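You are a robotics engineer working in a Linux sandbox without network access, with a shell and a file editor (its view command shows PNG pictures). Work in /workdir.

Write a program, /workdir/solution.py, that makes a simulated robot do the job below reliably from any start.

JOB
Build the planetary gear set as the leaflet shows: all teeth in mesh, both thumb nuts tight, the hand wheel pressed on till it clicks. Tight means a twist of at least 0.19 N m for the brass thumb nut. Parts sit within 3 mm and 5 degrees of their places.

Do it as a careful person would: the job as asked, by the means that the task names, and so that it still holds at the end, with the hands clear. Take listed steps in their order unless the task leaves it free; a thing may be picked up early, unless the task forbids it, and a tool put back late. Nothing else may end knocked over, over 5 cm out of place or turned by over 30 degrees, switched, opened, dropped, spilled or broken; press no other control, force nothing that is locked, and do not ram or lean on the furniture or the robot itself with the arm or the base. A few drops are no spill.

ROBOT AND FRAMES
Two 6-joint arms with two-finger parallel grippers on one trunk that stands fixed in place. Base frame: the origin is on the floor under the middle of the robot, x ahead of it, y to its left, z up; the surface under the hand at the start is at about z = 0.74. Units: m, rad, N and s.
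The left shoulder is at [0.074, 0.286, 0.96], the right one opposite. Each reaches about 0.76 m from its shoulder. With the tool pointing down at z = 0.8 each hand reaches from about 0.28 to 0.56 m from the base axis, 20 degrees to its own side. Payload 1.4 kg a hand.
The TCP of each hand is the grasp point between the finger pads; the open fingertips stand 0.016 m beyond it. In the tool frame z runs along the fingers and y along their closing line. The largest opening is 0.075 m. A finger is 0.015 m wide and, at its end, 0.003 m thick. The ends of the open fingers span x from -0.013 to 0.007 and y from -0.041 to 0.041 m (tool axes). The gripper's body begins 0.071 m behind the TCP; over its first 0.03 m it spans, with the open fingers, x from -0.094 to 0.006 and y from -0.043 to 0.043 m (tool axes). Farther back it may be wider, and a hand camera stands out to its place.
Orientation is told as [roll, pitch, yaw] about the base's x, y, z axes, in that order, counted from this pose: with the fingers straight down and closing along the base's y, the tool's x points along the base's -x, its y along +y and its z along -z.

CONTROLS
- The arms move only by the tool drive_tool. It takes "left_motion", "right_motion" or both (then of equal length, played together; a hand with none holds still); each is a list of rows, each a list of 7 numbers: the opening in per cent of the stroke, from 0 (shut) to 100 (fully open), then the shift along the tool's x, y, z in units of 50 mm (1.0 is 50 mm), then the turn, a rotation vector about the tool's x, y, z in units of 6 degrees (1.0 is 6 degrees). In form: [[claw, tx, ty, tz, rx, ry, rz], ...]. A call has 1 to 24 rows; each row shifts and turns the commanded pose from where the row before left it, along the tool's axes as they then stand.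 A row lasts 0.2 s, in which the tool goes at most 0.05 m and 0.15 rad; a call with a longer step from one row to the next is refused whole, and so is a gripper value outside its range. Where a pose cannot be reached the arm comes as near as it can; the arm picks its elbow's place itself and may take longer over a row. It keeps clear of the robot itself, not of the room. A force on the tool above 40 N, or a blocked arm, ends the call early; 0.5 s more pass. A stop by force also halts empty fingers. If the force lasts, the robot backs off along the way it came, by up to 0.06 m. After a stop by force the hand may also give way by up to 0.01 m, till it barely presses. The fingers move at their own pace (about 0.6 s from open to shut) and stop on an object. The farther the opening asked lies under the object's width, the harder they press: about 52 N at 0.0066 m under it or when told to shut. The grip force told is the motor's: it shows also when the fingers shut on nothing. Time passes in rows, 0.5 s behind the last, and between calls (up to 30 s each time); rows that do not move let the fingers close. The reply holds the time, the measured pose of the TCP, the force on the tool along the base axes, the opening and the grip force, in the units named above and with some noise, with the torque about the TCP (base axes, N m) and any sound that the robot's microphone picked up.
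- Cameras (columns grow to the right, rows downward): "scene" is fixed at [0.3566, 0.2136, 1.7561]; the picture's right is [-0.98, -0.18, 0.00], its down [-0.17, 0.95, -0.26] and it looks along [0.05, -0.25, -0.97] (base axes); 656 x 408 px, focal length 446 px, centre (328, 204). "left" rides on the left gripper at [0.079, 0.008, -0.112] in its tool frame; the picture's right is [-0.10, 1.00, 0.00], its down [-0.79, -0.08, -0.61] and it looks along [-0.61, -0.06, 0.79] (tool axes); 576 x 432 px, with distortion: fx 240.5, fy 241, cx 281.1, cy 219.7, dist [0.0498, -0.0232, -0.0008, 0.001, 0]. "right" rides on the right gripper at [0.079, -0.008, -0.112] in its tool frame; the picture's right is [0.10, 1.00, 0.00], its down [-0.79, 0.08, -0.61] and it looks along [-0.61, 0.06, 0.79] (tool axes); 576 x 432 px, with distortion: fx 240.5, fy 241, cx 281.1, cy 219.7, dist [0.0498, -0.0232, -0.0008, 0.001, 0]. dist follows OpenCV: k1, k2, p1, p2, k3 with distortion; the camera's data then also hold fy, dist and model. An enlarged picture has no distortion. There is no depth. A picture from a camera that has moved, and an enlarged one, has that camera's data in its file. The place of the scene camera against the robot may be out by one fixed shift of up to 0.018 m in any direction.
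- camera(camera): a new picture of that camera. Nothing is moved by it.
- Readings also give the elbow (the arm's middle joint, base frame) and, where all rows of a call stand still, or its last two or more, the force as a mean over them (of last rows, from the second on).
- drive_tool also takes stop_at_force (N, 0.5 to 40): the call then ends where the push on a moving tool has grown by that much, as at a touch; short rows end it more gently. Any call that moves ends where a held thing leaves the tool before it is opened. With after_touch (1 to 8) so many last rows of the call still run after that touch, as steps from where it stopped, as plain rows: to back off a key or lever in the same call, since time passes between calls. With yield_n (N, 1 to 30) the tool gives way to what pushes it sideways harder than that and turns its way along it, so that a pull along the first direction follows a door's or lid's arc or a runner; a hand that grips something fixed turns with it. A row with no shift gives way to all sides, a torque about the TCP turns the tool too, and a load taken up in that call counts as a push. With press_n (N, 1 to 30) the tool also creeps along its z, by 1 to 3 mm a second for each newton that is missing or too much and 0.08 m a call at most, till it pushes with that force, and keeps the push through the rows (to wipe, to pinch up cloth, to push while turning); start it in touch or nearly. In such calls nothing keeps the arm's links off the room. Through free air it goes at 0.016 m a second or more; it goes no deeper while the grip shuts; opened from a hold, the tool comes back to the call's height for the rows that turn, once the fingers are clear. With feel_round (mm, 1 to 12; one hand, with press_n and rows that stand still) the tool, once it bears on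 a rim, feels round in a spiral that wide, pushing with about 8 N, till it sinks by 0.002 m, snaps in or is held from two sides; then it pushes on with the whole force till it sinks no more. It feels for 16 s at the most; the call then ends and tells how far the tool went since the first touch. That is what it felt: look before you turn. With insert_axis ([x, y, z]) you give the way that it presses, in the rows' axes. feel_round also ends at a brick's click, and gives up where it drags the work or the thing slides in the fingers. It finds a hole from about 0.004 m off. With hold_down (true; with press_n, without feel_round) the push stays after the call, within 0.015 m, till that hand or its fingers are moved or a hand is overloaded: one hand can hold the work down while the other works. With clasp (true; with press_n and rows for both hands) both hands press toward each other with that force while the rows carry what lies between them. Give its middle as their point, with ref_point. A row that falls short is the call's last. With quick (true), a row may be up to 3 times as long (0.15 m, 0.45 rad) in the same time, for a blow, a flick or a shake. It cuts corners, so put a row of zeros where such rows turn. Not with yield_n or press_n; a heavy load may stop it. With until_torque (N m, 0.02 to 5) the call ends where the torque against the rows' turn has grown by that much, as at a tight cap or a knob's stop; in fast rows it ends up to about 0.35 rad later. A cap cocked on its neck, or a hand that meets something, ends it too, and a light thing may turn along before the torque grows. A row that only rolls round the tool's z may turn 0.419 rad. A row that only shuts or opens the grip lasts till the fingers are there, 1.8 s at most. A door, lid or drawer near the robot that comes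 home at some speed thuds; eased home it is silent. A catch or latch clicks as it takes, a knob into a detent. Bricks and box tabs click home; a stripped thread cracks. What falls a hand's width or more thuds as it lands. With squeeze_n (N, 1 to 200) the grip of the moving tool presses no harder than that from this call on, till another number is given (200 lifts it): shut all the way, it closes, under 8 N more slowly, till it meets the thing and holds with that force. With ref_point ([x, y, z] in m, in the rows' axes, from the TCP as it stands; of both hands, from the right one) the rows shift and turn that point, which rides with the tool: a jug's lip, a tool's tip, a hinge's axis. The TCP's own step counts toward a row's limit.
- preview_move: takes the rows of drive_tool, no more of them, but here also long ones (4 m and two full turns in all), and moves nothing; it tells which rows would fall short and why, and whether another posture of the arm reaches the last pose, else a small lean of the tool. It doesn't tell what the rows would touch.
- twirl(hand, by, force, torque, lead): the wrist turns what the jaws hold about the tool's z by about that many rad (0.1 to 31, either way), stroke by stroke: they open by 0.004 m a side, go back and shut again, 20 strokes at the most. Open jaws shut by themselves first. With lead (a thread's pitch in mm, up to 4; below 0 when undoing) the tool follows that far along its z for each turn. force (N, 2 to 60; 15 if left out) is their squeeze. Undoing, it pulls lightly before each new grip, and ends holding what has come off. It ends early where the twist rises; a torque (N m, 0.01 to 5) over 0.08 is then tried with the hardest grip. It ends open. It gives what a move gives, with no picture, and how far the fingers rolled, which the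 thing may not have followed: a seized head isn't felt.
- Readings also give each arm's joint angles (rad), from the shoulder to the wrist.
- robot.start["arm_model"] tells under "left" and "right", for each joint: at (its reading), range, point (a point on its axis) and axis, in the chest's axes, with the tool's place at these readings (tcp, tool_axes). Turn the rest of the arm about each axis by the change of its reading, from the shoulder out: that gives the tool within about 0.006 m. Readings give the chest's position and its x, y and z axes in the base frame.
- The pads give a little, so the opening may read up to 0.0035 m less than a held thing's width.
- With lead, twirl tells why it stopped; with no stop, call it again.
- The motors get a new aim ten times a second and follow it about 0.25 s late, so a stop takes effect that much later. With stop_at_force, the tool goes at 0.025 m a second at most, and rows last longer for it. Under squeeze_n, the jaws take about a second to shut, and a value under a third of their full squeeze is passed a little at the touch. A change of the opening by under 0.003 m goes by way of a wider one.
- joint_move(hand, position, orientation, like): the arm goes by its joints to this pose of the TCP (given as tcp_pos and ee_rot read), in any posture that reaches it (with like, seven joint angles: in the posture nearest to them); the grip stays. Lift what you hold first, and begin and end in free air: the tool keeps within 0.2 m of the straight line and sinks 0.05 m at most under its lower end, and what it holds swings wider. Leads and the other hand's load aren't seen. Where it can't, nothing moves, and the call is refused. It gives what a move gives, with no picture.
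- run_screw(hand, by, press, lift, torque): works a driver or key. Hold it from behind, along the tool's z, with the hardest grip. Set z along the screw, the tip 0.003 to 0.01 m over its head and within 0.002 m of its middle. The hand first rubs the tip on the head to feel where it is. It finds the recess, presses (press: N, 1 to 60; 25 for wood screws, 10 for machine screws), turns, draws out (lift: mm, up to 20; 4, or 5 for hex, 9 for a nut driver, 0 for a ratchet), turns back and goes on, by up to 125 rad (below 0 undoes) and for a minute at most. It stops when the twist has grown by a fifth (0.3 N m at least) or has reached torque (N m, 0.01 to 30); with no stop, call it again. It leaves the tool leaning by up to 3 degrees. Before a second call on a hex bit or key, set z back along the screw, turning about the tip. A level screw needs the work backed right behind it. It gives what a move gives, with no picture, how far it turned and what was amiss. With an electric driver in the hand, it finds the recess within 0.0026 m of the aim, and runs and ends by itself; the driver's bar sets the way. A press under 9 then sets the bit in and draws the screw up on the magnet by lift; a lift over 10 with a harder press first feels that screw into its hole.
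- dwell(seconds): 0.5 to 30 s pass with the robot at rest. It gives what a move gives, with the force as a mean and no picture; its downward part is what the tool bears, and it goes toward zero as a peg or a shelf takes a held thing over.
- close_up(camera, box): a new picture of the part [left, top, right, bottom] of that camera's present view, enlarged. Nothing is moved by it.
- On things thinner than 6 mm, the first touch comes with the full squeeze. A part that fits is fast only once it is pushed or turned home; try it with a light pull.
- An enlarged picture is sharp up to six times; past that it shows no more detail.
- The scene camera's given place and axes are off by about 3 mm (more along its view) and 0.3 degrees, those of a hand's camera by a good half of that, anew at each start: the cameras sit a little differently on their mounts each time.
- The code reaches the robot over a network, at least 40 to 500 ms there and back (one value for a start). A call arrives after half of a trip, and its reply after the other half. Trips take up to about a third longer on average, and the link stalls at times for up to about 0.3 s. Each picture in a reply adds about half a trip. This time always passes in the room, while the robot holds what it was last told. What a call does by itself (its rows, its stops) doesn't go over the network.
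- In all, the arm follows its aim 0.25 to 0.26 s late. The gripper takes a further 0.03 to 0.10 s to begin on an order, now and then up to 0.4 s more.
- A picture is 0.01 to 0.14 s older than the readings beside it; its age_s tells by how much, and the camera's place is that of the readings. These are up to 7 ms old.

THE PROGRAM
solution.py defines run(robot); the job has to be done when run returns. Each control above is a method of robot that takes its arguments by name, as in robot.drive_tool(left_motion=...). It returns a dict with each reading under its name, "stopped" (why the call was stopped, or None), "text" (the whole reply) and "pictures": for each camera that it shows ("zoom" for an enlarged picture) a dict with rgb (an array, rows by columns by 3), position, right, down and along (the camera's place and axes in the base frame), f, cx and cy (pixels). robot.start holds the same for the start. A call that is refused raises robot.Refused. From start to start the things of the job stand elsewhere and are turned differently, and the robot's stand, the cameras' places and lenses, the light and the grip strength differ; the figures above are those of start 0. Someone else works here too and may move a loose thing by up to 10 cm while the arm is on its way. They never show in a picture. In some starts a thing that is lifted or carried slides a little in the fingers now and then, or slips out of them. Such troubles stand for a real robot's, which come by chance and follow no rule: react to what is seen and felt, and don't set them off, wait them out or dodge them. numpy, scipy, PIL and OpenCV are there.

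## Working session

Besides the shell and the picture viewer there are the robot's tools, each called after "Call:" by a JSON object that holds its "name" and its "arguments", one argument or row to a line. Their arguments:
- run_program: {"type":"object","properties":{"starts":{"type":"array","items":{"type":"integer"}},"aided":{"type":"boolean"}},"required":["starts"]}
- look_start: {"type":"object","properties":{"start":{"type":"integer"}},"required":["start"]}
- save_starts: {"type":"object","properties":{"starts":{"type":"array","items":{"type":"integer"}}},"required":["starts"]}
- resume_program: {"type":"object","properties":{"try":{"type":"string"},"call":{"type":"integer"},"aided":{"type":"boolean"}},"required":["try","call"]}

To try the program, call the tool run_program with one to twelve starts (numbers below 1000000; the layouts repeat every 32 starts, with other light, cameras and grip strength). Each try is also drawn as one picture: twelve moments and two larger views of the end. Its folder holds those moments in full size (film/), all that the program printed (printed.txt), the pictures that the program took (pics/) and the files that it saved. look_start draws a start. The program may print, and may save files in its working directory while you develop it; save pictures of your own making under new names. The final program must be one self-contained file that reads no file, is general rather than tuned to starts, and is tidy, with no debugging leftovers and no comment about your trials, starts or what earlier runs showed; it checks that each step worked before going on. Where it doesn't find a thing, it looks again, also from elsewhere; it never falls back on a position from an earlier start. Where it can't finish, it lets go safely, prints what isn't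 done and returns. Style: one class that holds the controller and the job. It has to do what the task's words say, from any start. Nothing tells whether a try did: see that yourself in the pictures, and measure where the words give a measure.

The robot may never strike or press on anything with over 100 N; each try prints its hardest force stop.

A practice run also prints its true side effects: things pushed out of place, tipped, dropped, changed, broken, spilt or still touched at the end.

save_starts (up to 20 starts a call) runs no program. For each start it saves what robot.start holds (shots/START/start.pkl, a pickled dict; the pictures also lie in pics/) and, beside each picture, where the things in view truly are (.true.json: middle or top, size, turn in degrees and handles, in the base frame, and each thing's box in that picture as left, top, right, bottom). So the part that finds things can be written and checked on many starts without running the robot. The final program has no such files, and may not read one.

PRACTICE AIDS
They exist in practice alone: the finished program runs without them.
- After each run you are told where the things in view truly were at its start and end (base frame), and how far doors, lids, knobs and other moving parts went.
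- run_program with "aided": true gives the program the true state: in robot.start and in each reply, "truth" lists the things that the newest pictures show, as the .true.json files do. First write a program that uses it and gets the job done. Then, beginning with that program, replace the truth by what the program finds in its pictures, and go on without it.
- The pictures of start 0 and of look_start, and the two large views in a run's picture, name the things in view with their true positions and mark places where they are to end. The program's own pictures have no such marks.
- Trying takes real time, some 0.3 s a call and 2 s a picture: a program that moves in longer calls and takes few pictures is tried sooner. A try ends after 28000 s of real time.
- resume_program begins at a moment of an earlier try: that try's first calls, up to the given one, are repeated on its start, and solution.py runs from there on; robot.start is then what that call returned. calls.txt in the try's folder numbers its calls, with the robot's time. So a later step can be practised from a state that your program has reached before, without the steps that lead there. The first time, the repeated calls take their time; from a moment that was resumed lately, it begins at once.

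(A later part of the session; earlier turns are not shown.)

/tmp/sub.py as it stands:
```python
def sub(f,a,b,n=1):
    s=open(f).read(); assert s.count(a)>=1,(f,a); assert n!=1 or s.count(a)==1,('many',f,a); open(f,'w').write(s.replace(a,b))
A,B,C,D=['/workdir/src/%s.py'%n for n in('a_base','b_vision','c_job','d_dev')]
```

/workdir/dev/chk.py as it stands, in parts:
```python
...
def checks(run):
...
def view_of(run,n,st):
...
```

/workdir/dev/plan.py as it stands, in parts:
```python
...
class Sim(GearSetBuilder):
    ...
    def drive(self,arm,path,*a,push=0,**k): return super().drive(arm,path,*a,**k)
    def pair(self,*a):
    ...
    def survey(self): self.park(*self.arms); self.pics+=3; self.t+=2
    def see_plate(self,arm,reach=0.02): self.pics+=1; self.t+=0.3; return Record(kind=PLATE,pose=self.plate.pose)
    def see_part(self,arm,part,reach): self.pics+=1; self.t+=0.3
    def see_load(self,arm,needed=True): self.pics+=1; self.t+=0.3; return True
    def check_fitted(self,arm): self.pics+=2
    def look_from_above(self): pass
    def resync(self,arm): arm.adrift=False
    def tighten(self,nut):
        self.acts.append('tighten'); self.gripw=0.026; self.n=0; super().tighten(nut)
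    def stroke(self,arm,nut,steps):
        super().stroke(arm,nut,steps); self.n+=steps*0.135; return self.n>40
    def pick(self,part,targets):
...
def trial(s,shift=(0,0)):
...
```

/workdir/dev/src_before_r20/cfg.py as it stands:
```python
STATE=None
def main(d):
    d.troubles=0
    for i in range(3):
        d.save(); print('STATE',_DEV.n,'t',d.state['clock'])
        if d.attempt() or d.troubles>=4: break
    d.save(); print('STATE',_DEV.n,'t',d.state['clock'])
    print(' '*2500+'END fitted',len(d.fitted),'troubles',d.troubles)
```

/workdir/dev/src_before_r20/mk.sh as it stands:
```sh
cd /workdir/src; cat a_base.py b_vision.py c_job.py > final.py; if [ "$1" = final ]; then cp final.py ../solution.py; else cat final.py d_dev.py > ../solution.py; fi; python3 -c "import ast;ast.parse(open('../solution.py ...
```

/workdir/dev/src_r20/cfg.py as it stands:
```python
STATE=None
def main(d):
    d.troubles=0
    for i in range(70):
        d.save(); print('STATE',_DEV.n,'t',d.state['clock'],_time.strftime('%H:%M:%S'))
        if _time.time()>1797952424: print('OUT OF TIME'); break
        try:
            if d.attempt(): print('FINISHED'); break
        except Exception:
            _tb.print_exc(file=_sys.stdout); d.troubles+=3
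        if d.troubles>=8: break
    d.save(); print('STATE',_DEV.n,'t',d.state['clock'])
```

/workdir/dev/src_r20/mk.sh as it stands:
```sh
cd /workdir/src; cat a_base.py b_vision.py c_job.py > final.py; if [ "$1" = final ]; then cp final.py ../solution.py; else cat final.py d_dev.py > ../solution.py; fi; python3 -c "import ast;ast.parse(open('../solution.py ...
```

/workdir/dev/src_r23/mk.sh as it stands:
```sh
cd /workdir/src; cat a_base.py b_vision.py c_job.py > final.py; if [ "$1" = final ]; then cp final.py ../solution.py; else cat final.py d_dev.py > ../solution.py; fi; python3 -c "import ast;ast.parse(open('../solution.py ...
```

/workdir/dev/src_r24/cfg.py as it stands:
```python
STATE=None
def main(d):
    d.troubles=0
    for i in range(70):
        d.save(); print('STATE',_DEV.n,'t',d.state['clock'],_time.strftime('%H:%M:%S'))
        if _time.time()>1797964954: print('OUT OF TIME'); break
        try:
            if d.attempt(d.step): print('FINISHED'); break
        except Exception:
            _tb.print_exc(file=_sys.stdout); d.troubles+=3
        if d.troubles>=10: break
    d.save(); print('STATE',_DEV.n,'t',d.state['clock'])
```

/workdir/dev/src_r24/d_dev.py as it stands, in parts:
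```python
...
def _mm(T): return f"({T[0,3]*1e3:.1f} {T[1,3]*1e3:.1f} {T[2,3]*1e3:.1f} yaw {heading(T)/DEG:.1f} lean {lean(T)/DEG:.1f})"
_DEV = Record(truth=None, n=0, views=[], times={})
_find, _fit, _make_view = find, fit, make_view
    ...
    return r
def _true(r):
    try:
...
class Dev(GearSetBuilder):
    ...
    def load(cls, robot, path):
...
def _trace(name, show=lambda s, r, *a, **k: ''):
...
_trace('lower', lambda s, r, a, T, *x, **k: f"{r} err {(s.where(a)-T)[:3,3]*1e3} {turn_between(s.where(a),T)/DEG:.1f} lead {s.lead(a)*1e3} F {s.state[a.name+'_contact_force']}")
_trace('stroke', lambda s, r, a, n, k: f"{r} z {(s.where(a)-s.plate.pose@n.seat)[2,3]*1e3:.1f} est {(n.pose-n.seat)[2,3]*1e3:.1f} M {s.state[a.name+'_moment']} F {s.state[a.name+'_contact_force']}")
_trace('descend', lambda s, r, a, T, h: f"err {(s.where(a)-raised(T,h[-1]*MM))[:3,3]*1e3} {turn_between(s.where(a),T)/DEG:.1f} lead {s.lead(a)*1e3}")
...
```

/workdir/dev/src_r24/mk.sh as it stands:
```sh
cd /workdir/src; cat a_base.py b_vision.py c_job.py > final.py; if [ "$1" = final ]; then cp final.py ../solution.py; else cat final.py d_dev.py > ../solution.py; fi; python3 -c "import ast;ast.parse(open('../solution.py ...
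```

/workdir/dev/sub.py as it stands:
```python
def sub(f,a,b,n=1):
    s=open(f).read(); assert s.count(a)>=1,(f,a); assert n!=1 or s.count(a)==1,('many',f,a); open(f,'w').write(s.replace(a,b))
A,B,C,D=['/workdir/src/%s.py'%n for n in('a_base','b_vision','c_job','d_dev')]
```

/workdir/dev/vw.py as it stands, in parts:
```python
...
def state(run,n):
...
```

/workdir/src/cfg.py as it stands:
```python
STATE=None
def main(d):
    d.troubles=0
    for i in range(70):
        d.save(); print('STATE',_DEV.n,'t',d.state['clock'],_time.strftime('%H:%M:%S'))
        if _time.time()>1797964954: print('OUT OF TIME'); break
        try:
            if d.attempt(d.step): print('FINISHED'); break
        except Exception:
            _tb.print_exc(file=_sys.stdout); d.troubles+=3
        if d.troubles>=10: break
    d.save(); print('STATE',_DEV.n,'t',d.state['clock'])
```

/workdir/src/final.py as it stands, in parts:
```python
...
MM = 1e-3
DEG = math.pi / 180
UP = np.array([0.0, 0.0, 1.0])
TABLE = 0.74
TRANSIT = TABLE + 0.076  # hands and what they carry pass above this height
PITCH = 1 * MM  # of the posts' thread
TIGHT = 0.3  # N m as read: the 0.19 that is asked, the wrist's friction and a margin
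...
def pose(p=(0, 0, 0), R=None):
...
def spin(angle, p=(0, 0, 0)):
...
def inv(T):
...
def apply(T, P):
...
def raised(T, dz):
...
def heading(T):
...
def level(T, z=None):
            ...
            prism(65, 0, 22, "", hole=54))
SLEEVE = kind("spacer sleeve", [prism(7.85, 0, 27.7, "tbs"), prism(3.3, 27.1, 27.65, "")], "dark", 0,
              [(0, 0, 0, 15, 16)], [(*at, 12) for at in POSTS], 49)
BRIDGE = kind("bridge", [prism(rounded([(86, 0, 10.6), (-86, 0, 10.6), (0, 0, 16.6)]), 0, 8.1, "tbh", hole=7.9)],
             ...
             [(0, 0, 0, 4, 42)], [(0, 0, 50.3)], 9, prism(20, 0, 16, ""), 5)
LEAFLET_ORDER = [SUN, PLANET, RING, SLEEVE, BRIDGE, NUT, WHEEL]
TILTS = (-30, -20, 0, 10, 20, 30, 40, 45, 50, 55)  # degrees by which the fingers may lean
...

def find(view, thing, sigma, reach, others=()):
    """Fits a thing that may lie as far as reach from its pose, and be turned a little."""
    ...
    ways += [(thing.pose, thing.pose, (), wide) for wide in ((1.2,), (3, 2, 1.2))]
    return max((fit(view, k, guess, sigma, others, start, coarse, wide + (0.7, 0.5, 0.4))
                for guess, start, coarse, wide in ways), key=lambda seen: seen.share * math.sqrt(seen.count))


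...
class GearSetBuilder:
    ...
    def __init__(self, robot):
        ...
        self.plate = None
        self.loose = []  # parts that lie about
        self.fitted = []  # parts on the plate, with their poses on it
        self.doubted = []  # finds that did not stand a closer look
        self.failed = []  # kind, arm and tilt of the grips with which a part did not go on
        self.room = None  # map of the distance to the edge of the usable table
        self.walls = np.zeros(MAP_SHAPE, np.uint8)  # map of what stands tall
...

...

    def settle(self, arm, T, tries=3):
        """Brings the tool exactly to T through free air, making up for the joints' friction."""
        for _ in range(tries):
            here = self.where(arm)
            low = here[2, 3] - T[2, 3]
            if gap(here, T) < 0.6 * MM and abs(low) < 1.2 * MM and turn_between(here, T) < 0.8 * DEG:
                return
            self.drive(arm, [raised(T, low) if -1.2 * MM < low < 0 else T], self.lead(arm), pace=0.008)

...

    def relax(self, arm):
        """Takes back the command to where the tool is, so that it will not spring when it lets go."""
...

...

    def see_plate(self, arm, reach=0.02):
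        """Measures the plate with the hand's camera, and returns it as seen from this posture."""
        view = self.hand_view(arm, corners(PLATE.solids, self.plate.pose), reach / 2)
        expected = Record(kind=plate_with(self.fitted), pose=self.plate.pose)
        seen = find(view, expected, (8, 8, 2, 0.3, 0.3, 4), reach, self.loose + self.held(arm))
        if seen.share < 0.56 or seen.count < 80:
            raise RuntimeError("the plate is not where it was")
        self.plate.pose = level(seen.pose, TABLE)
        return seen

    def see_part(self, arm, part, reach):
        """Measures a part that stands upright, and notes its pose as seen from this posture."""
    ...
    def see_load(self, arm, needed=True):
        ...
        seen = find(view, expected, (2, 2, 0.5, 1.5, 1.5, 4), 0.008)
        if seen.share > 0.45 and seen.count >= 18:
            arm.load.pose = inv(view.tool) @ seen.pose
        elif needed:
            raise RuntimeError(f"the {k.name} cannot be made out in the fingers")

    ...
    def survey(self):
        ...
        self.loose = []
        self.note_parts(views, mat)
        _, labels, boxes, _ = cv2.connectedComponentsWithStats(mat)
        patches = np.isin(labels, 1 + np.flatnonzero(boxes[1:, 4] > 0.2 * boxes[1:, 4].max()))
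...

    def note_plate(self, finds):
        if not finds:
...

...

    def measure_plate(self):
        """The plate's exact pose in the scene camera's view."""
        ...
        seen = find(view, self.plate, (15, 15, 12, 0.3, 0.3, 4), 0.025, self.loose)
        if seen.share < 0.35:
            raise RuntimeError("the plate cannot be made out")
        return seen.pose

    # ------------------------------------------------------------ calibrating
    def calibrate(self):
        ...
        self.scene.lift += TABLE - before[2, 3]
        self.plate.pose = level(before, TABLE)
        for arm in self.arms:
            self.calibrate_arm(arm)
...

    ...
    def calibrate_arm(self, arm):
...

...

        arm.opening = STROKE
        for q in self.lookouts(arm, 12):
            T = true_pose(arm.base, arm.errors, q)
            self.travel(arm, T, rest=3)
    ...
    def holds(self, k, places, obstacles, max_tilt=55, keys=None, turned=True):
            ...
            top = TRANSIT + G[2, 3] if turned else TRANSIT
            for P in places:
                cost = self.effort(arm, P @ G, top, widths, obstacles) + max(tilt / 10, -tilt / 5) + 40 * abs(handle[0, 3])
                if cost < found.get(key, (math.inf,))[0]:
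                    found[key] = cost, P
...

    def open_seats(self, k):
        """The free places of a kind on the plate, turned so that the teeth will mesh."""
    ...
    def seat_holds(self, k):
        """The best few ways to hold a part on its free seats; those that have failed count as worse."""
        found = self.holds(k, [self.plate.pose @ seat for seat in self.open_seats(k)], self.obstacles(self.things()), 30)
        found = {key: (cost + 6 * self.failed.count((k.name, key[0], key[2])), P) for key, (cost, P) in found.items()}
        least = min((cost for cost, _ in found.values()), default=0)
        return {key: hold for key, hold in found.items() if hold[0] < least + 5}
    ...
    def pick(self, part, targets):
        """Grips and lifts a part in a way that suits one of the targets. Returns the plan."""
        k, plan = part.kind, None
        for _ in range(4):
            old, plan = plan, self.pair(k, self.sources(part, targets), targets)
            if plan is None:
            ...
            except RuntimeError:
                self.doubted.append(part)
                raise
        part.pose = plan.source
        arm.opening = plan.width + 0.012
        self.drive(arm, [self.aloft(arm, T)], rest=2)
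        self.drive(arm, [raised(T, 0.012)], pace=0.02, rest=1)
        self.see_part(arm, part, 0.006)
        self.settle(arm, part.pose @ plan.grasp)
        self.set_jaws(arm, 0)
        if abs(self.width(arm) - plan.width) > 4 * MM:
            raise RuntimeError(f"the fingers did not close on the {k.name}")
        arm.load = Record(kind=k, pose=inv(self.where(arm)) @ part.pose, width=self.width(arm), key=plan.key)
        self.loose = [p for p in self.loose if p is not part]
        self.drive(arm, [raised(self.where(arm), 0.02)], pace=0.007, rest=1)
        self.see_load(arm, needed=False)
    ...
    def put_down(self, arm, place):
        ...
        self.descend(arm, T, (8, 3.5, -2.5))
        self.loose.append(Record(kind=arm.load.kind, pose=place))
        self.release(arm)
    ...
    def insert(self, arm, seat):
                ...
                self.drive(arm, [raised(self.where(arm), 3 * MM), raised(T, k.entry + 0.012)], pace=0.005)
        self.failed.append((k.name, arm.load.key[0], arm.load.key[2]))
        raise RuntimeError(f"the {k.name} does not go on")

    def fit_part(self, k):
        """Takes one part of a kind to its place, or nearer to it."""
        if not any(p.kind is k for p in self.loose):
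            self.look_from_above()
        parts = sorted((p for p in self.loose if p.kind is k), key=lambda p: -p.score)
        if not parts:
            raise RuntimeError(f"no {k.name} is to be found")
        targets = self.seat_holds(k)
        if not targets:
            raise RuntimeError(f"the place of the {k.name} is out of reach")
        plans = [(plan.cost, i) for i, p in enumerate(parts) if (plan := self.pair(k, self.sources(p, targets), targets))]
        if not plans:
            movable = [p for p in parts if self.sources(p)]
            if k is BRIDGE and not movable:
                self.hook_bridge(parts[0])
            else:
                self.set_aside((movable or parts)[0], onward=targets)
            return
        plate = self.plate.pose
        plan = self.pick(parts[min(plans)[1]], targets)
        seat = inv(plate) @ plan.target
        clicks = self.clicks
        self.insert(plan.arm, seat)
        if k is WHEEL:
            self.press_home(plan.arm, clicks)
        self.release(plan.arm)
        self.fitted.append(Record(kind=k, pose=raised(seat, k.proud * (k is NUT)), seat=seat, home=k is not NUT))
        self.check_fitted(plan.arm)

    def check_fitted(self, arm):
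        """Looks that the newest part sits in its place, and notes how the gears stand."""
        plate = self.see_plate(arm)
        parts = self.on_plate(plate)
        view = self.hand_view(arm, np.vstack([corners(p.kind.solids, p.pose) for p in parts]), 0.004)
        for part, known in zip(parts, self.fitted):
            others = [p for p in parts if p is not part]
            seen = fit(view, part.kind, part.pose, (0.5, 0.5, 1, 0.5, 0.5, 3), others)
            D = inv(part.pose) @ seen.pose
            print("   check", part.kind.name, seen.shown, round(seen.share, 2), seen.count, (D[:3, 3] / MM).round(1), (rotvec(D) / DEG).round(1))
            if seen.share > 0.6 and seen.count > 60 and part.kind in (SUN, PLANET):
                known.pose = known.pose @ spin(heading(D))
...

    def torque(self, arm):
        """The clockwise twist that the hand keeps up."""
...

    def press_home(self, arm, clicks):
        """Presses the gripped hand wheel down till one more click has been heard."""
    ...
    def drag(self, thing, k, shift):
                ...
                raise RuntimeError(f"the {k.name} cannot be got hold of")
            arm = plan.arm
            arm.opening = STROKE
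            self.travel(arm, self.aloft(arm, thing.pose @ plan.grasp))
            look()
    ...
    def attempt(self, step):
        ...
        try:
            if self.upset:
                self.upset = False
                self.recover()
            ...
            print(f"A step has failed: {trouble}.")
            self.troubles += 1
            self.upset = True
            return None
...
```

```bash
cd /workdir; python3 - <<'E'
import sys; sys.path.insert(0,'dev')
from sub import *
sub(A,'''[prism(7.85, 0, 27.7, "tbs"), prism(3.3, 27.1, 27.65, "")], "dark", 0,''','''[prism(7.85, 0, 27.7, "tbsh", hole=4.12)], "dark", 0,''')
sub(A,'''[(0, 0, 0, 15, 16)], [(*at, 12) for at in POSTS], 49)''','''[(0, 0, 0, 15, 16)], [(*at, 12) for at in POSTS], 49, prism(7.85, 0, 27.7, ""))''')
sub(B,'''    return max((fit(view, k, guess, sigma, others, start, coarse, wide + (0.7, 0.5, 0.4))
                for guess, start, coarse, wide in ways), key=lambda seen: seen.share * math.sqrt(seen.count))
''','''    fits = [fit(view, k, guess, sigma, others, start, coarse, wide + (0.7, 0.5, 0.4))
            for guess, start, coarse, wide in ways]
    return max(fits, key=lambda seen: merit(seen) / (1 + (gap(seen.pose, thing.pose) / MM / sigma[0] / 4) ** 2))
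''')
sub(B,'''def find(view, thing''','''def merit(seen):
    return seen.share * math.sqrt(seen.count)


def find(view, thing''')
E
cat > /tmp/ck.py <<'E'
import sys; sys.path.insert(0,'/workdir/dev')
from chk import *
import collections
res=collections.defaultdict(list)
for a in sys.argv[1:]:
    for n,st in checks(a):
        if st is None: continue
        s=state(a,st)
        try: w,r,s,v=view_of(a,n,st)
        except Exception as e: print('x',a,n,e); continue
        parts=s.on_plate(r); p=parts[-1]; others=[Record(kind=PLATE,pose=r.pose)]+parts[:-1]
        tr=[fit(w,p.kind,raised(p.pose,dz*MM),(0.5,0.5,1,0.5,0.5,3),others) for dz in (-6,-3,0,3,6,9,12)]
        b=max(tr,key=lambda t:t.share); dz=(b.pose-p.pose)[2,3]*1e3
        wrong=max([t.share for t in tr if abs(t.pose[2,3]-b.pose[2,3])>2.5*MM],default=0)
        off=fit(w,p.kind,pose([0,0,0])@p.pose@pose([0,0.03,0]),(0.5,0.5,1,0.5,0.5,3),others).share
        res[p.kind.name+str(s.fitted[-1].home)].append((round(b.share,2),round(dz,1),round(wrong,2),round(off,2),a,n))
for k,v in res.items():
    v.sort(); print(k,len(v),'dz',min(x[1] for x in v),max(x[1] for x in v),'wrong height max',max(x[2] for x in v),'min margin',round(min(x[0]-x[2] for x in v),2),'absent max',sorted(x[3] for x in v)[-3:],[x for x in v[:3]])
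E
timeout 550 python3 /tmp/ck.py 24:1 24:12 24:14 24:15 24:34 24:35 24:37 24:39 24:42 24:43 24:6 24:8 | sed 's/np.float64//g'
```

```text
sun gearTrue 12 dz -0.7 0.2 wrong height max 0.79 min margin 0.2 absent max [0.23, 0.26, 0.27] [(0.95, (-0.4), 0.5, 0.26, '24:37', 208), (0.95, (-0.3), 0.44, 0.22, '24:42', 185), (0.96, (-0.7), 0.44, 0.15, '24:35', 191)]
planet gearTrue 48 dz -2.3 2.2 wrong height max 0.93 min margin 0.01 absent max [0.4, 0.42, 0.44] [(0.8, (2.1), 0.75, 0.13, '24:14', 320), (0.86, (-0.0), 0.8, 0.19, '24:37', 310), (0.87, (0.1), 0.34, 0.13, '24:14', 285)]
ring gearTrue 12 dz -0.5 0.5 wrong height max 0.28 min margin 0.68 absent max [0.23, 0.24, 0.27] [(0.9, (-0.5), 0, 0.13, '24:43', 349), (0.92, (-0.3), 0, 0.13, '24:14', 353), (0.92, (-0.2), 0, 0.13, '24:6', 347)]
spacer sleeveTrue 24 dz -4.5 2.1 wrong height max 0.89 min margin 0.01 absent max [0.18, 0.2, 0.25] [(0.57, (-0.6), 0.39, 0.25, '24:8', 407), (0.61, (-3.0), 0.6, 0.18, '24:39', 445), (0.63, (0.7), 0.42, 0.07, '24:34', 407)]
bridgeTrue 12 dz -0.2 2.4 wrong height max 0.84 min margin 0.01 absent max [0.28, 0.3, 0.3] [(0.81, (0.9), 0.72, 0.21, '24:8', 442), (0.82, (0.7), 0.61, 0.22, '24:1', 432), (0.85, (-0.2), 0.77, 0.27, '24:43', 463)]
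thumb nutFalse 22 dz -0.5 1.9 wrong height max 0.63 min margin 0.29 absent max [0.37, 0.38, 0.4] [(0.9, (1.7), 0.19, 0.28, '24:14', 495), (0.92, (-0.5), 0.63, 0.07, '24:8', 472), (0.92, (-0.1), 0.36, 0.0, '24:8', 662)]
thumb nutTrue 20 dz -2.1 2.7 wrong height max 0.87 min margin 0.08 absent max [0.35, 0.39, 0.44] [(0.87, (0.4), 0.51, 0.16, '24:35', 702), (0.88, (-0.5), 0.45, 0.18, '24:14', 659), (0.89, (-0.4), 0.4, 0.26, '24:1', 860)]
hand wheelTrue 7 dz -1.1 -0.3 wrong height max 0.67 min margin 0.25 absent max [0.25, 0.31, 0.32] [(0.88, (-0.6), 0.25, 0.32, '24:8', 862), (0.91, (-1.1), 0.21, 0.18, '24:35', 925), (0.91, (-0.8), 0.2, 0.18, '24:12', 881)]
```

```bash
cd /workdir; grep -B6 -A3 "did not close" runs/024_start12/log.txt | cut -c1-170;  grep -B5 "did not close" runs/024_start42/log.txt | cut -c1-170 | head -20; grep -h "failed" runs/024_start*/log.txt | sort | uniq -c | sort -rn
```

```text
[575-576] stroke False z 19.9 est 0.6 M [-0.21, -0.2, 0.03] F [-0.7, 1.7, 7.2] cpu 0.0
   [581] plate 0.80/548 d [ 0.1 -0.2  1.2] r [-0.6  0.2 -0.1] at (360.5 47.3 741.2 yaw 6.7 lean 0.6) TRUE [-9.5 -7.6 -1.2] tilt 0
[581-584] settle err [ 1.4 -1.3  1.8] 1.9 lead [-1.5  4.3  7.9] cpu 0.0
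[585-586] stroke False z 21.2 est 0.1 M [-0.15, -0.26, 0.01] F [-1.4, 0.3, 8.0] cpu 0.1
   [591] plate 0.81/724 d [-1.  -2.5 -1.2] r [-0.1  0.  -0.2] at (359.5 44.8 738.8 yaw 6.5 lean 0.1) TRUE [-9.5 -5.9  1.2] tilt 0
[591-594] settle err [-1.2  2.2  0.6] 2.4 lead [-0.4  3.6  8.6] cpu 0.0
A step has failed: the fingers did not close on the thumb nut.
STATE 595 t 928.0 17:56:13
[598-602] survey (346.2 38.3 740.0 yaw 12.0 lean 0.0) th(487,-137|1.00) ha(635,-165|0.99) cpu 0.7
   [605] plate 0.81/449 d [ 0.6 -0.7 -0.7] r [ 0.  -0.1 -1.1] at (346.9 37.6 739.3 yaw 10.9 lean 0.1) TRUE [-11.8  -7.5   0.7] tilt 0
   [988] !! None | ['left hand out of reach, approached as far as the arm can: row 3 (row 3: joint 6 at its end (1 is at the shoulder); short by 0.001 m and 0.14 rad)', "
   [989] !! None | ["left hand out of reach, approached as far as the arm can: row 6 (row 6: the arm can't take that pose from this posture; short by 0.002 m and 0.087 ra
   [990] plate 0.76/383 d [14.4  9.4  1.5] r [ 0.3 -0.1 -5.2] at (443.9 -42.1 741.5 yaw 36.0 lean 0.3) TRUE [-6.  -0.7 -1.5] tilt 0
   [991] !! None | ['left hand out of reach, approached as far as the arm can: row 6 (row 6: joint 6 at its end (1 is at the shoulder); short by 0.002 m and 0.122 rad)', 
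[990-993] settle err [-7.6 34.7 -2.7] 126.7 lead [-39.9 -66.6 -19.2] cpu 0.0
A step has failed: the fingers did not close on the thumb nut.
      8 A step has failed: there is no free place that the thumb nut can be taken to.
      8 A step has failed: the hand wheel is not where it was.
      6 A step has failed: the place of the thumb nut is out of reach.
      3 A step has failed: the right arm fell short (None).
      3 A step has failed: the left hand has lost its hold.
      2 A step has failed: the thumb nut does not tighten.
      2 A step has failed: the spacer sleeve is not where it was.
      2 A step has failed: the fingers did not close on the thumb nut.
      1 A step has failed: the thumb nut is not where it was.
      1 A step has failed: the sun gear is not where it was.
      1 A step has failed: the ring gear is not where it was.
      1 A step has failed: the plate is not where it was.
      1 A step has failed: the fingers did not close on the hand wheel.
```

```bash
cd /workdir; python3 - <<'E'
import sys,re; sys.path.insert(0,'dev')
from sub import *
sub(A,'''PITCH = 1 * MM''','''HOVER = 0.022  # the open fingers take aim from this high above a grip
PITCH = 1 * MM''')
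sub(C,'''        self.failed = []  # kind, arm and tilt of the grips with which a part did not go on
''','''        self.trial = None  # kind, arm and tilt of the grip in use
        self.failed = []  # the grips with which a step has failed
''')
sub(C,'''    def settle(self, arm, T, tries=3):
        """Brings the tool exactly to T through free air, making up for the joints' friction."""
        for _ in range(tries):
            here = self.where(arm)
            low = here[2, 3] - T[2, 3]
            if gap(here, T) < 0.6 * MM and abs(low) < 1.2 * MM and turn_between(here, T) < 0.8 * DEG:
                return
''','''    def settle(self, arm, T, slack=1):
        """Brings the tool exactly to T through free air, making up for the joints' friction."""
        for _ in range(3):
            here = self.where(arm)
            low = here[2, 3] - T[2, 3]
            if max(gap(here, T) / (0.6 * MM), abs(low) / (1.2 * MM), turn_between(here, T) / (0.8 * DEG)) < slack:
                return
''')
sub(C,'''    def relax(self, arm):''','''    def come_down(self, arm, T):
        """Takes the open fingers from their hover to T: first sideways, then straight down."""
        self.settle(arm, raised(T, HOVER), slack=4)
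        self.descend(arm, T, (12, 4))
        self.settle(arm, T, slack=1.5)

    def relax(self, arm):''')
# looking
sub(C,'''        """Measures the plate with the hand's camera, and returns it as seen from this posture."""
        view = self.hand_view(arm, corners(PLATE.solids, self.plate.pose), reach / 2)
        expected = Record(kind=plate_with(self.fitted), pose=self.plate.pose)
        seen = find(view, expected, (8, 8, 2, 0.3, 0.3, 4), reach, self.loose + self.held(arm))
        if seen.share < 0.56 or seen.count < 80:
            raise RuntimeError("the plate is not where it was")
        self.plate.pose = level(seen.pose, TABLE)
        return seen
''','''        """Measures the plate with the hand's camera, and returns it as seen from this posture."""
        expected = Record(kind=plate_with(self.fitted), pose=self.plate.pose)
        for reach in (20, 50):
            view = self.hand_view(arm, corners(PLATE.solids, self.plate.pose), reach * MM / 2)
            seen = find(view, expected, (0.4 * reach, 0.4 * reach, 2, 0.3, 0.3, 4), reach * MM, self.loose + self.held(arm))
            if seen.share > 0.56 and seen.count > 80:
                self.plate.pose = level(seen.pose, TABLE)
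                return seen
        raise RuntimeError("the plate is not where it was")
''')
sub(C,'def see_plate(self, arm, reach=0.02):','def see_plate(self, arm):')
sub(C,'''        if seen.share > 0.45 and seen.count >= 18:
            arm.load.pose = inv(view.tool) @ seen.pose
''','''        held = inv(view.tool) @ seen.pose
        sideways = (held @ inv(arm.load.pose))[1, 3]
        if seen.share > 0.45 and seen.count >= 18 and abs(sideways) < 3.5 * MM:
            arm.load.pose = held
''')
# stock
sub(C,'''        self.loose = []
        self.note_parts(views, mat)
''','''        self.note_parts(views, mat)
''')
s=open(C).read()
a=s.index('    def note_plate('); b=s.index('    def measure_plate(')
s=s[:a]+'''    def doubt(self, thing):
        return 0.25 * sum(d.kind is thing.kind and gap(d.pose, thing.pose) < 0.015 for d in self.doubted)

    def note_plate(self, finds):
        """Takes the likeliest find for the plate, unless that lies where it was measured."""
        known = self.plate
        finds = [f for f in finds if min(radius(arm, f.pose) for arm in self.arms) < 0.66
                 and (known is None or gap(f.pose, known.pose) < 0.18)]
        if finds:
            best = max(finds, key=lambda f: f.score - self.doubt(f))
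            self.plate = known or best
            turn = wrap(heading(best.pose) - heading(self.plate.pose), math.pi)
            if gap(best.pose, self.plate.pose) > 0.014 or abs(turn) > 6 * DEG:
                self.plate.pose = spin(heading(self.plate.pose) + turn, best.pose[:3, 3])
        elif known is None:
            raise RuntimeError("the plate is not in view")

    def note_parts(self, views, mat):
        """Weighs new finds against the known loose parts, and keeps as many of each kind as are missing."""
        plate, eye = footprints([self.plate]), views[0].pose[:3, 3]
        options = [(p.score - 0.03, p, []) for p in self.loose]
        self.loose = []
        for f in [f for k in LEAFLET_ORDER if self.missing(k) > 0 for f in spot(views, k, mat | plate)]:
            f.score -= 0.25 * lookup(plate, f.pose[:3, 3]) + self.doubt(f)
            options.append((f.score, f, self.on_plate()))
        for score, f, rivals in sorted(options, key=lambda o: -o[0]):
            P = f.pose[:3, 3] + 5 * MM * UP
            taken = any(inside(t.kind.outline, apply(inv(level(t.pose, f.pose[2, 3])), P), 0.008)
                        or blocked(t.kind.solids, apply(inv(t.pose), [P]), apply(inv(t.pose), eye), 0.003)
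                        for t in self.loose + rivals)
            if score > 0.2 and self.missing(f.kind) > 0 and not taken and min(radius(a, f.pose) for a in self.arms) < 0.78:
                self.loose.append(f)

    def seek(self, k):
        """The loose parts of a kind, best first; sought with the hands' cameras if the scene camera is in doubt."""
        for arm, bearing in itertools.product(self.arms, (-35 * DEG, 10 * DEG)):
            if not any(p.kind is k and p.score > 0.5 for p in self.loose):
                self.set_jaws(arm, STROKE)
                self.travel(arm, from_cylinder(arm, [bearing * arm.side, 0.32, 0.97, 0, 0.1, 0]))
                views = [self.hand_view(arm, [self.where(arm)[:3, 3]], 1.0)]
                self.note_parts(views, overhead(views, "mat", TABLE))
        parts = [p for p in self.loose if p.kind is k]
        if not parts:
            raise RuntimeError(f"no {k.name} is to be found")
        return [p for p in parts if p.score > parts[0].score - 0.2]

'''+s[b:]
open(C,'w').write(s)
sub(C,'''        if seen.share < 0.35:
            raise RuntimeError("the plate cannot be made out")''','''        if seen.share < 0.35:
            self.doubted.append(self.plate)
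            self.plate = None
            raise RuntimeError("the plate cannot be made out")''')
sub(C,'''        self.plate.pose = level(before, TABLE)
        for arm''','''        self.plate.pose, self.loose = level(before, TABLE), []
        self.survey()
        for arm''')
# planning
sub(C,'''            for P in places:
                cost = self.effort(arm, P @ G, top, widths, obstacles) + max(tilt / 10, -tilt / 5) + 40 * abs(handle[0, 3])
''','''            dislike = max(tilt / 10, -tilt / 5) + 40 * abs(handle[0, 3]) + self.failed.count((k.name, key[0], tilt)) ** 2
            for P in places:
                cost = self.effort(arm, P @ G, top, widths, obstacles) + dislike
''')
sub(C,'''        """The best few ways to hold a part on its free seats; those that have failed count as worse."""''','''        """The best few ways to hold a part on its free seats."""''')
sub(C,'''        found = {key: (cost + 6 * self.failed.count((k.name, key[0], key[2])), P) for key, (cost, P) in found.items()}
''','')
sub(C,'''    def open_seats(self, k):''','''    def blockers(self, part):
        """The loose parts that are in the way of the easiest grip on a part."""
        k = part.kind
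        free = self.holds(k, [part.pose], self.obstacles([self.plate, *self.on_plate()]))
        return [p for key in sorted(free, key=lambda key: free[key][0])[:1] for p in self.loose if p is not part
                and not self.holds(k, [free[key][1]], self.obstacles([p]), keys=[key], turned=False)]

    def open_seats(self, k):''')
# pick
sub(C,'''        k, plan = part.kind, None
        for _ in range(4):''','''        k, plan = part.kind, None
        self.loose = [p for p in self.loose if p is not part]
        for _ in range(4):''')
sub(C,'''            arm.opening = STROKE
            self.travel(arm, self.aloft(arm, T))
            try:''','''            arm.opening, self.trial = STROKE, (k.name, plan.key[0], plan.key[2])
            self.travel(arm, self.aloft(arm, T))
            try:''')
sub(C,'''                self.doubted.append(part)
                raise
''','''                self.doubted.append(part)
                self.trial = None
                raise
''')
sub(C,'''        self.drive(arm, [raised(T, 0.012)], pace=0.02, rest=1)
        self.see_part(arm, part, 0.006)
        self.settle(arm, part.pose @ plan.grasp)
''','''        self.drive(arm, [raised(T, HOVER)], pace=0.02, rest=1)
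        self.see_part(arm, part, 0.006)
        self.come_down(arm, part.pose @ plan.grasp)
''')
sub(C,'''        self.loose = [p for p in self.loose if p is not part]
        self.drive(arm, [raised(self.where(arm), 0.02)]''','''        self.drive(arm, [raised(self.where(arm), 0.02)]''')
sub(C,'''        self.loose.append(Record(kind=arm.load.kind, pose=place))''','''        self.loose.append(Record(kind=arm.load.kind, pose=place, score=0.8))''')
sub(C,'''        self.failed.append((k.name, arm.load.key[0], arm.load.key[2]))
''','''        self.failed.append(self.trial)
''')
s=open(C).read()
a=s.index('    def fit_part('); b=s.index('    def torque(')
s=s[:a]+'''    def fit_part(self, k):
        """Takes one part of a kind to its place, or does what is needed first."""
        parts, targets = self.seek(k), self.seat_holds(k)
        if not targets:
            raise RuntimeError(f"the place of the {k.name} is out of reach")
        plans = [(plan.cost, i) for i, p in enumerate(parts) if (plan := self.pair(k, self.sources(p, targets), targets))]
        if not plans:
            self.fetch(parts, targets)
            return
        plate = self.plate.pose
        plan = self.pick(parts[min(plans)[1]], targets)
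        seat = inv(plate) @ plan.target
        clicks = self.clicks
        self.insert(plan.arm, seat)
        if k is WHEEL:
            self.press_home(plan.arm, clicks)
        self.release(plan.arm)
        part = Record(kind=k, pose=raised(seat, k.proud * (k is NUT)), seat=seat, home=k is not NUT)
        self.fitted.append(part)
        if not self.sits(plan.arm, part):
            self.fitted.pop()
            self.loose.append(Record(kind=k, pose=self.plate.pose @ part.pose, score=1))
            raise RuntimeError(f"the {k.name} does not sit in its place")

    def fetch(self, parts, targets):
        """Brings one of the parts nearer to where a single grip will take it to a target."""
        k = parts[0].kind
        if movable := [p for p in parts if self.sources(p)]:
            self.set_aside(movable[0], onward=targets)
        elif blockers := [b for p in parts for b in self.blockers(p) if self.sources(b)]:
            self.set_aside(blockers[0])
        elif k is BRIDGE:
            self.hook_bridge(parts[0])
        else:
            self.loose = [p for p in self.loose if p is not parts[0]]
            self.doubted.append(parts[0])
            raise RuntimeError(f"the {k.name} cannot be gripped as it lies")

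    def sits(self, arm, newest):
        """Looks whether a part sits in its place on the plate, and notes how the gears stand."""
        plate = self.see_plate(arm)
        parts = self.on_plate(plate)
        view = self.hand_view(arm, np.vstack([corners(p.kind.solids, p.pose) for p in parts]), 0.004)
        for part, known in zip(parts, self.fitted):
            others = [Record(kind=PLATE, pose=plate.pose)] + [p for p in parts if p is not part]
            fits = [fit(view, part.kind, raised(part.pose, lift * MM), (0.5, 0.5, 1, 0.5, 0.5, 3), others)
                    for lift in (range(0, 13, 3) if known is newest else [0])]
            seen = max(fits, key=lambda seen: seen.share - 20 * (seen.pose - part.pose)[2, 3])
            offset = inv(part.pose) @ seen.pose
            if seen.share > 0.6 and seen.count > 60 and part.kind in (SUN, PLANET):
                known.pose = known.pose @ spin(heading(offset))
            if known is newest:
                verdict = seen.shown < 40 or (seen.share > 0.42 and offset[2, 3] < 4 * MM)
        return verdict

    # ------------------------------------------------------------ fastening

    def plan_stroke(self, nut):
        """The arm and the tool's poses, counted from the nut's place, for the best clockwise stroke."""
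        place = self.nut_place(nut)
        obstacles = self.obstacles(self.things(Record(kind=NUT, pose=place)))
        options = []
        for (i, arm), tilt in itertools.product(enumerate(self.arms), (0, 15, 30)):
            circle = [grasp(spin(-STEP * n, 6 * MM * UP), tilt * DEG) for n in range(46)] * 2
            costs = [self.effort(arm, place @ G, (place @ G)[2, 3] + HOVER, [NUT_OPENING], obstacles) for G in circle]
            for first in range(46):
                run = list(itertools.takewhile(math.isfinite, costs[first:first + 24]))
                if len(run) > 5:
                    cost = max(run) + tilt / 10 - len(run) + self.failed.count(("stroke", i, tilt)) ** 2
                    options.append((cost, i, tilt, circle[first:first + len(run)]))
        if not options:
            raise RuntimeError("the thumb nut is out of reach")
        _, i, tilt, arc = min(options, key=lambda o: o[0])
        self.trial = "stroke", i, tilt
        return self.arms[i], arc

    def nut_place(self, nut):
        return pose((self.plate.pose @ nut.pose)[:3, 3])

'''+s[b:]
a=s.index('    def stroke('); b=s.index('    def press_home(')
s=s[:a]+'''    def stroke(self, arm, nut, end, push=3):
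        """Turns the gripped nut clockwise by an angle, slowly once it draws up. Returns whether it is tight."""
        axis, start = self.nut_place(nut), self.where(arm)

        def turned(angle):
            return axis @ spin(-angle, [0, 0, -PITCH * angle / math.tau]) @ inv(axis) @ start

        angle, slow, strained, read, tight = 0, 0, 0, 0, False
        while angle < end and not tight:
            if slow:
                step = 0.12 if read < TIGHT / 2 else 0.05
                angle, strained = min(end, angle + step), strained + step * (read > TIGHT * 0.75)
                self.drive(arm, [turned(angle)], push=3 + 15 * max(read, 0))
            elif self.drive(arm, [turned(a) for a in np.arange(end, angle + 0.01, -STEP)[::-1]],
                            push=push, until_torque=0.2, rest=angle + 0.01 >= end)["stopped"]:
                angle = max(angle, wrap(heading(start) - heading(self.where(arm)) - end / 2) + end / 2)
            else:
                angle = end
            read = self.state[arm.name + "_moment"][2]
            slow = 3 if read > 0.12 or not slow else slow - 1
            # A twist that holds level for long is turning the plate, and will rise no more.
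            enough = TIGHT - 0.05 * (strained > 0.45)
            tight = read > enough - 0.03 and self.torque(arm) > enough
        nut.pose[2, 3] = max(nut.seat[2, 3], nut.pose[2, 3] - PITCH * angle / math.tau)
        return tight

    def tighten(self, nut):
        """Runs a nut down its post, stroke by stroke, till it is tight or has drawn out of reach."""
        arm, arc = self.plan_stroke(nut)
        span = STEP * (len(arc) - 1)
        arm.opening = STROKE
        self.travel(arm, self.aloft(arm, self.nut_place(nut) @ arc[0]))
        self.see_plate(arm)
        arm.opening = NUT_OPENING
        self.drive(arm, [raised(self.nut_place(nut) @ arc[0], HOVER)], pace=0.01, rest=2)
        self.come_down(arm, self.nut_place(nut) @ arc[0])
        for _ in range(int(1.4 * NUT.proud / PITCH * math.tau / span) + 1):
            self.see_plate(arm)
            path = [self.nut_place(nut) @ G for G in arc]
            if min(joints_for(arm, T)[2] for T in path) < 0.25:
                return
            self.settle(arm, path[0], slack=1.7)
            self.set_jaws(arm, 0)
            if abs(self.width(arm) - NUT.handles[0][1]) > 4 * MM:
                raise RuntimeError("the fingers did not close on the thumb nut")
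            tight = self.stroke(arm, nut, span)
            self.relax(arm)
            self.set_jaws(arm, NUT_OPENING)
            if tight:
                self.drive(arm, [self.aloft(arm, self.where(arm))], pace=0.012, rest=2)
                counted, nut.pose = nut.pose[2, 3] - nut.seat[2, 3] < 2 * MM, nut.seat.copy()
                nut.home = self.sits(arm, nut) or counted
                return
            self.drive(arm, path[::-1], rest=1)
        raise RuntimeError("the thumb nut does not tighten")

'''+s[b:]
open(C,'w').write(s)
sub(A,'''LEAFLET_ORDER = [''','''NUT_OPENING = 0.036
STEP = math.tau / 46  # of a stroke round a nut
LEAFLET_ORDER = [''')
sub(C,'''        self.drive(arm, [raised(T, 0.012)], pace=0.02, rest=1)
        look()
        T = thing.pose @ plan.grasp
        self.settle(arm, T)
''','''        self.drive(arm, [raised(T, HOVER)], pace=0.02, rest=1)
        look()
        T = thing.pose @ plan.grasp
        self.come_down(arm, T)
''')
sub(C,'''            arm = plan.arm
            arm.opening = STROKE
''','''            arm = plan.arm
            arm.opening, self.trial = STROKE, (k.name, plan.key[0], plan.key[2])
''')
sub(C,'''        try:
            if self.upset:''','''        self.trial = None
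        try:
            if self.upset:''')
sub(C,'''            self.troubles += 1
''','''            self.failed.append(self.trial)
            self.troubles += 1
''')
# dev
sub(D,"""_trace('stroke', lambda s, r, a, n, k: f""","""_trace('plan_stroke', lambda s, r, n: f"{s.trial} n {len(r[1])} r {radius(r[0], s.nut_place(n))*1e3:.0f}")
_trace('sits', lambda s, r, a, n: f"{n.kind.name} {r} {_DEV.last}")
_trace('stroke', lambda s, r, a, n, k, **_: f""")
sub(D,"""def _true(r):""","""def fit(view, k, guess, sigma, *a, **kw):
    r = _fit(view, k, guess, sigma, *a, **kw)
    if sigma[0] == 0.5: _DEV.last = (_DEV.last + [f"{r.share:.2f}/{r.shown}"])[-5:]
    return r
def _true(r):""")
sub(D,"views=[], times={})","views=[], times={}, last=[])")
sub('dev/plan.py',"def see_plate(self,arm,reach=0.02)","def see_plate(self,arm)")
sub('dev/plan.py',"    def check_fitted(self,arm): self.pics+=2\n    def look_from_above(self): pass\n","    def sits(self,arm,n): self.pics+=2; return True\n")
sub('dev/plan.py',"""        self.acts.append('tighten'); self.gripw=0.026; self.n=0; super().tighten(nut)
    def stroke(self,arm,nut,steps):
        super().stroke(arm,nut,steps); self.n+=steps*0.135; return self.n>40""","""        self.acts.append('tighten'); self.gripw=0.026; self.n=0; super().tighten(nut); self.acts[-1]+=f':{self.trial[1:]}/{self.span:.1f}'
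    def stroke(self,arm,nut,end,**k):
        super().stroke(arm,nut,end,**k); self.n+=end; self.span=end; return self.n>40""")
E
sh src/mk.sh; (timeout 560 python3 dev/plan.py 0 1 2 3 4 5 6 7 > /tmp/p1.txt 2>&1 &  timeout 560 python3 dev/plan.py 8 9 10 11 12 13 14 15 > /tmp/p2.txt 2>&1; wait); cat /tmp/p1.txt /tmp/p2.txt | cut -c1-420
```

```text
0 ok t=1051 pics=212 cpu=17 (420.0 -0.0 740.0 yaw 70.0 lean 0.0) (sun:l0/0) (bridge:r10/3) DRAGplate[-58.  77.]:r0 sun:l0/0 planet:r0/3 planet:r0/3 planet:r30/10 (planet:r40/8) planet:r0/3 ring:l0/1 spacer:l0/3 spacer:l0/4 bridge:l0/3 thumb:r0/2 tighten:(1, 0)/3.1 thumb:r30/7 tighten:(0, 0)/3.1 hand:r0/1
1 ok t=1003 pics=205 cpu=13 (340.0 50.0 740.0 yaw -176.0 lean 0.0) (bridge:l0/4) DRAGplate[-74. -64.]:l0 sun:l0/0 planet:r0/3 planet:r0/3 planet:r0/5 planet:r30/9 ring:l0/0 spacer:l0/3 spacer:l20/7 bridge:l0/0 thumb:l0/2 tighten:(0, 0)/3.1 (thumb:l40/8) thumb:l0/0 tighten:(1, 15)/3.1 hand:l30/6
      wall right in ['planet']
      trunk right [161. -23. 885.] in ['tighten']
2 ok t=1039 pics=211 cpu=22 (400.0 -10.0 740.0 yaw -91.0 lean 0.0) (spacer:l0/0) (thumb:r0/0) DRAGplate[-81.   1.]:r0 sun:l0/0 planet:r0/3 planet:r0/3 planet:r0/3 planet:r0/3 ring:l0/0 spacer:l0/3 spacer:l0/6 DRAGbridge[-130.   75.]:l45 bridge:l0/2 thumb:r0/0 tighten:(1, 0)/3.1 thumb:r0/2 tighten:(0, 0)/3.1 hand:r20/4
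3 ok t=1103 pics=228 cpu=19 (400.0 -130.0 740.0 yaw -6.0 lean 0.0) (planet:r0/0) (bridge:l10/3) DRAGplate[-95. -55.]:r30 DRAGplate[-79. -45.]:r0 sun:l20/5 planet:r0/3 planet:r0/3 planet:r0/3 (planet:r45/10) planet:r0/3 ring:l10/3 spacer:l0/4 (spacer:l40/8) spacer:r0/3 bridge:l30/6 thumb:r0/0 tighten:(1, 0)/3.1 thumb:r0/0 tighten:(1, 0)/3.1 hand:r20/5
4 ok t=1035 pics=211 cpu=17 (410.0 40.0 740.0 yaw 31.0 lean 0.0) (planet:r0/0) (bridge:l10/2) DRAGplate[-106.   30.]:r30 DRAGplate[-55.  15.]:l0 sun:l0/0 planet:r0/3 planet:r0/3 planet:r0/5 planet:r30/12 ring:l0/1 spacer:l0/3 spacer:l0/3 bridge:l0/0 thumb:r0/0 tighten:(0, 0)/3.1 thumb:r30/6 tighten:(0, 15)/3.1 hand:r0/1
5 ok t=1069 pics=218 cpu=19 (380.0 -20.0 740.0 yaw 100.0 lean 0.0) (spacer:l0/0) (planet:r0/0) (bridge:l0/0) DRAGplate[-109.   17.]:r20 DRAGplate[-80.  32.]:r0 sun:l0/0 planet:r0/3 planet:r0/3 planet:r0/3 planet:r0/3 ring:l0/0 spacer:l0/3 spacer:l20/7 bridge:l0/0 thumb:r0/0 tighten:(1, 0)/3.1 thumb:r30/7 tighten:(0, 0)/3.1 hand:r0/0
6 ok t=1038 pics=211 cpu=22 (400.0 30.0 740.0 yaw -81.0 lean 0.0) (spacer:l0/0) DRAGplate[-110.   -2.]:l0 DRAGplate[-25.  -0.]:l0 sun:l0/0 planet:r0/3 planet:r0/3 planet:r0/3 planet:r20/8 ring:l0/0 spacer:l0/3 spacer:r0/3 bridge:l0/0 thumb:r0/0 tighten:(1, 0)/3.1 thumb:r20/4 tighten:(0, 0)/3.1 (hand:r45/9) hand:r0/0
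7 ok t=1003 pics=205 cpu=22 (360.0 30.0 740.0 yaw -78.0 lean 0.0) (bridge:l0/0) DRAGplate[-95. -11.]:l0 sun:l0/0 planet:l0/3 planet:r0/3 planet:r0/3 planet:r0/4 ring:l0/0 spacer:l-20/11 (spacer:l-20/8) spacer:r0/3 bridge:l0/0 thumb:r0/0 tighten:(1, 0)/3.1 thumb:l0/1 tighten:(0, 0)/3.1 hand:r30/6
8 ok t=1041 pics=211 cpu=16 (380.0 -10.0 740.0 yaw -61.0 lean 0.0) (spacer:l0/1) (planet:r0/0) DRAGplate[-92.  60.]:r0 DRAGplate[-55.  35.]:r0 sun:l0/0 planet:r0/3 planet:r0/3 planet:r0/3 planet:r0/3 ring:l0/0 spacer:l0/3 spacer:l20/7 bridge:r0/1 thumb:r0/0 tighten:(1, 0)/3.1 thumb:r0/4 tighten:(0, 0)/3.1 hand:r20/5
9 ok t=1148 pics=232 cpu=30 (400.0 -20.0 740.0 yaw 125.0 lean 0.0) (sun:l0/0) (planet:r0/0) (planet:r0/0) (bridge:r30/6) DRAGplate[-110.   -2.]:r40 (thumb:r0/0) DRAGplate[-99.  -1.]:r0 sun:l0/0 planet:r0/3 planet:r0/3 planet:r0/3 planet:l-20/12 ring:l30/6 spacer:l0/3 spacer:l30/9 bridge:r0/1 thumb:r0/0 tighten:(1, 0)/3.1 thumb:r0/0 tighten:(0, 0)/3.1 hand:r20/4
10 ok t=1126 pics=225 cpu=22 (370.0 20.0 740.0 yaw -90.0 lean 0.0) (planet:l0/0) (bridge:l0/1) DRAGplate[-110.   -4.]:l0 DRAGplate[-50.  -1.]:l0 sun:l0/0 planet:l0/3 planet:r0/3 planet:r0/3 (planet:r50/11) planet:r0/3 ring:l0/0 spacer:l0/3 spacer:l0/4 bridge:l0/1 thumb:r0/0 tighten:(1, 0)/3.1 thumb:r0/3 tighten:(0, 0)/3.1 (hand:r50/12) hand:r0/0
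11 ok t=1079 pics=218 cpu=19 (390.0 0.0 740.0 yaw -85.0 lean 0.0) (bridge:l0/0) DRAGplate[-91.  62.]:r0 DRAGplate[-20.  14.]:r0 (sun:l45/10) sun:l0/0 planet:r0/3 planet:r0/3 planet:r0/3 planet:r0/4 ring:l0/1 spacer:l0/3 spacer:r0/4 bridge:l0/0 thumb:r0/0 tighten:(1, 0)/3.1 thumb:r30/6 tighten:(0, 0)/3.1 (hand:r45/9) hand:r0/0
12 ok t=997 pics=204 cpu=20 (370.0 70.0 740.0 yaw -168.0 lean 0.0) (bridge:l0/0) DRAGplate[-109.   16.]:l0 DRAGplate[-64.  10.]:l0 sun:l0/0 planet:r0/3 planet:r0/3 planet:r0/5 planet:r30/9 ring:l0/0 spacer:l0/3 spacer:l0/3 bridge:l0/0 thumb:r0/0 tighten:(1, 0)/3.1 thumb:r20/6 tighten:(0, 0)/3.1 hand:r30/6
13 ok t=1105 pics=225 cpu=24 (390.0 -0.0 740.0 yaw 85.0 lean 0.0) (spacer:l0/0) (thumb:r0/0) (bridge:r0/1) DRAGplate[-110.    7.]:r30 DRAGplate[-78.   5.]:r0 sun:r0/0 planet:r0/3 planet:r0/3 planet:r0/5 (planet:r40/8) planet:r0/3 ring:l0/0 spacer:l0/3 spacer:l0/5 bridge:r0/0 thumb:r0/0 tighten:(1, 0)/3.1 thumb:r0/2 tighten:(0, 0)/3.1 hand:r20/4
14 ok t=1054 pics=212 cpu=23 (379.5 39.2 740.0 yaw -85.0 lean 0.0) (sun:l0/0) (bridge:r0/0) DRAGplate[-100.  -47.]:l0 sun:l0/0 planet:r0/3 planet:l0/3 planet:r0/3 planet:r0/3 ring:l0/0 spacer:r0/3 spacer:l0/3 bridge:r0/1 thumb:r0/3 tighten:(1, 0)/3.1 (thumb:r40/9) thumb:l0/1 tighten:(0, 0)/3.1 hand:r20/4
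      wall right in ['bridge:r0/1']
      wall right in ['thumb']
      wall right in ['hand']
15 ok t=1083 pics=218 cpu=22 (418.5 123.3 740.0 yaw 170.0 lean 0.0) (bridge:r0/2) DRAGplate[-87.  68.]:l40 DRAGplate[-87.  68.]:l0 sun:l0/0 planet:l0/5 planet:r0/6 planet:r20/8 planet:r30/9 ring:l0/1 spacer:l0/3 spacer:l10/5 (bridge:r0/0) bridge:l0/1 thumb:r0/3 tighten:(0, 0)/3.1 (thumb:r0/1) thumb:l0/0 tighten:(0, 15)/3.1 hand:l0/2
```

```bash
cd /workdir; sh dev/go.sh 0 0 70 10 85; cat >> src/cfg.py <<'E'
SETS=[('A',200,3,1),('B',12,3,1),('C',200,9,1),('D',20,8,1),('E',6,1,1),('F',200,3,2)]
def _exp(self, arm, nut, end, push=3, SETS=SETS, old=Dev.stroke, box={'i':0}):
    if nut.pose[2,3]-nut.seat[2,3] < 0.9*MM: return old(self, arm, nut, end)
    name,sq,push,fine=SETS[box['i']%6]; box['i']+=1
    before=self.plate.pose; axis,start=self.nut_place(nut),self.where(arm)
    turned=lambda a: axis@spin(-a,[0,0,-PITCH*a/math.tau])@inv(axis)@start
    w=self.width(arm); g=self.state[arm.name+'_gripper_force']
    r=self.drive(arm,[turned(a) for a in np.linspace(0,end,round(end/STEP)*fine+1)[1:]],push=push,until_torque=0.25)
    nut.pose[2,3]-=PITCH*end/math.tau
    _DEV.exp=(name,before,nut,self.trial,w,g,r[arm.name+'_moment'],(self.where(arm)-turned(end))[:3,3]*1e3,r['stopped'])
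    return False
def _jaws(self, arm, opening, SETS=SETS, box=_exp.__defaults__[3]):
    slack=[p for p in self.fitted if not p.home]
    if opening==0 and slack and slack[0].pose[2,3]-slack[0].seat[2,3]>=0.9*MM:
        arm.opening=0; self.drive(arm,[],rest=2,squeeze_n=SETS[box['i']%6][1])
    elif slack: arm.opening=opening; self.drive(arm,[],rest=2,squeeze_n=200)
    else: GearSetBuilder.set_jaws(self,arm,opening)
def _see(self, arm):
    r=GearSetBuilder.see_plate(self,arm)
    if getattr(_DEV,'exp',None):
        name,before,nut,trial,w,g,M,err,st=_DEV.exp; _DEV.exp=None
        print('EXP',name,trial[1],trial[2],f"{gap(before@nut.seat,self.plate.pose@nut.seat)*1e3:.1f} {wrap(heading(self.plate.pose)-heading(before))/DEG:.1f} w {w*1e3:.1f} g {g} M {M} err {err} {st}")
    return r
Dev.stroke=_exp; Dev.set_jaws=_jaws; Dev.see_plate=_see
E
cp -r src dev/src_r25
```

```text
(no output)
```

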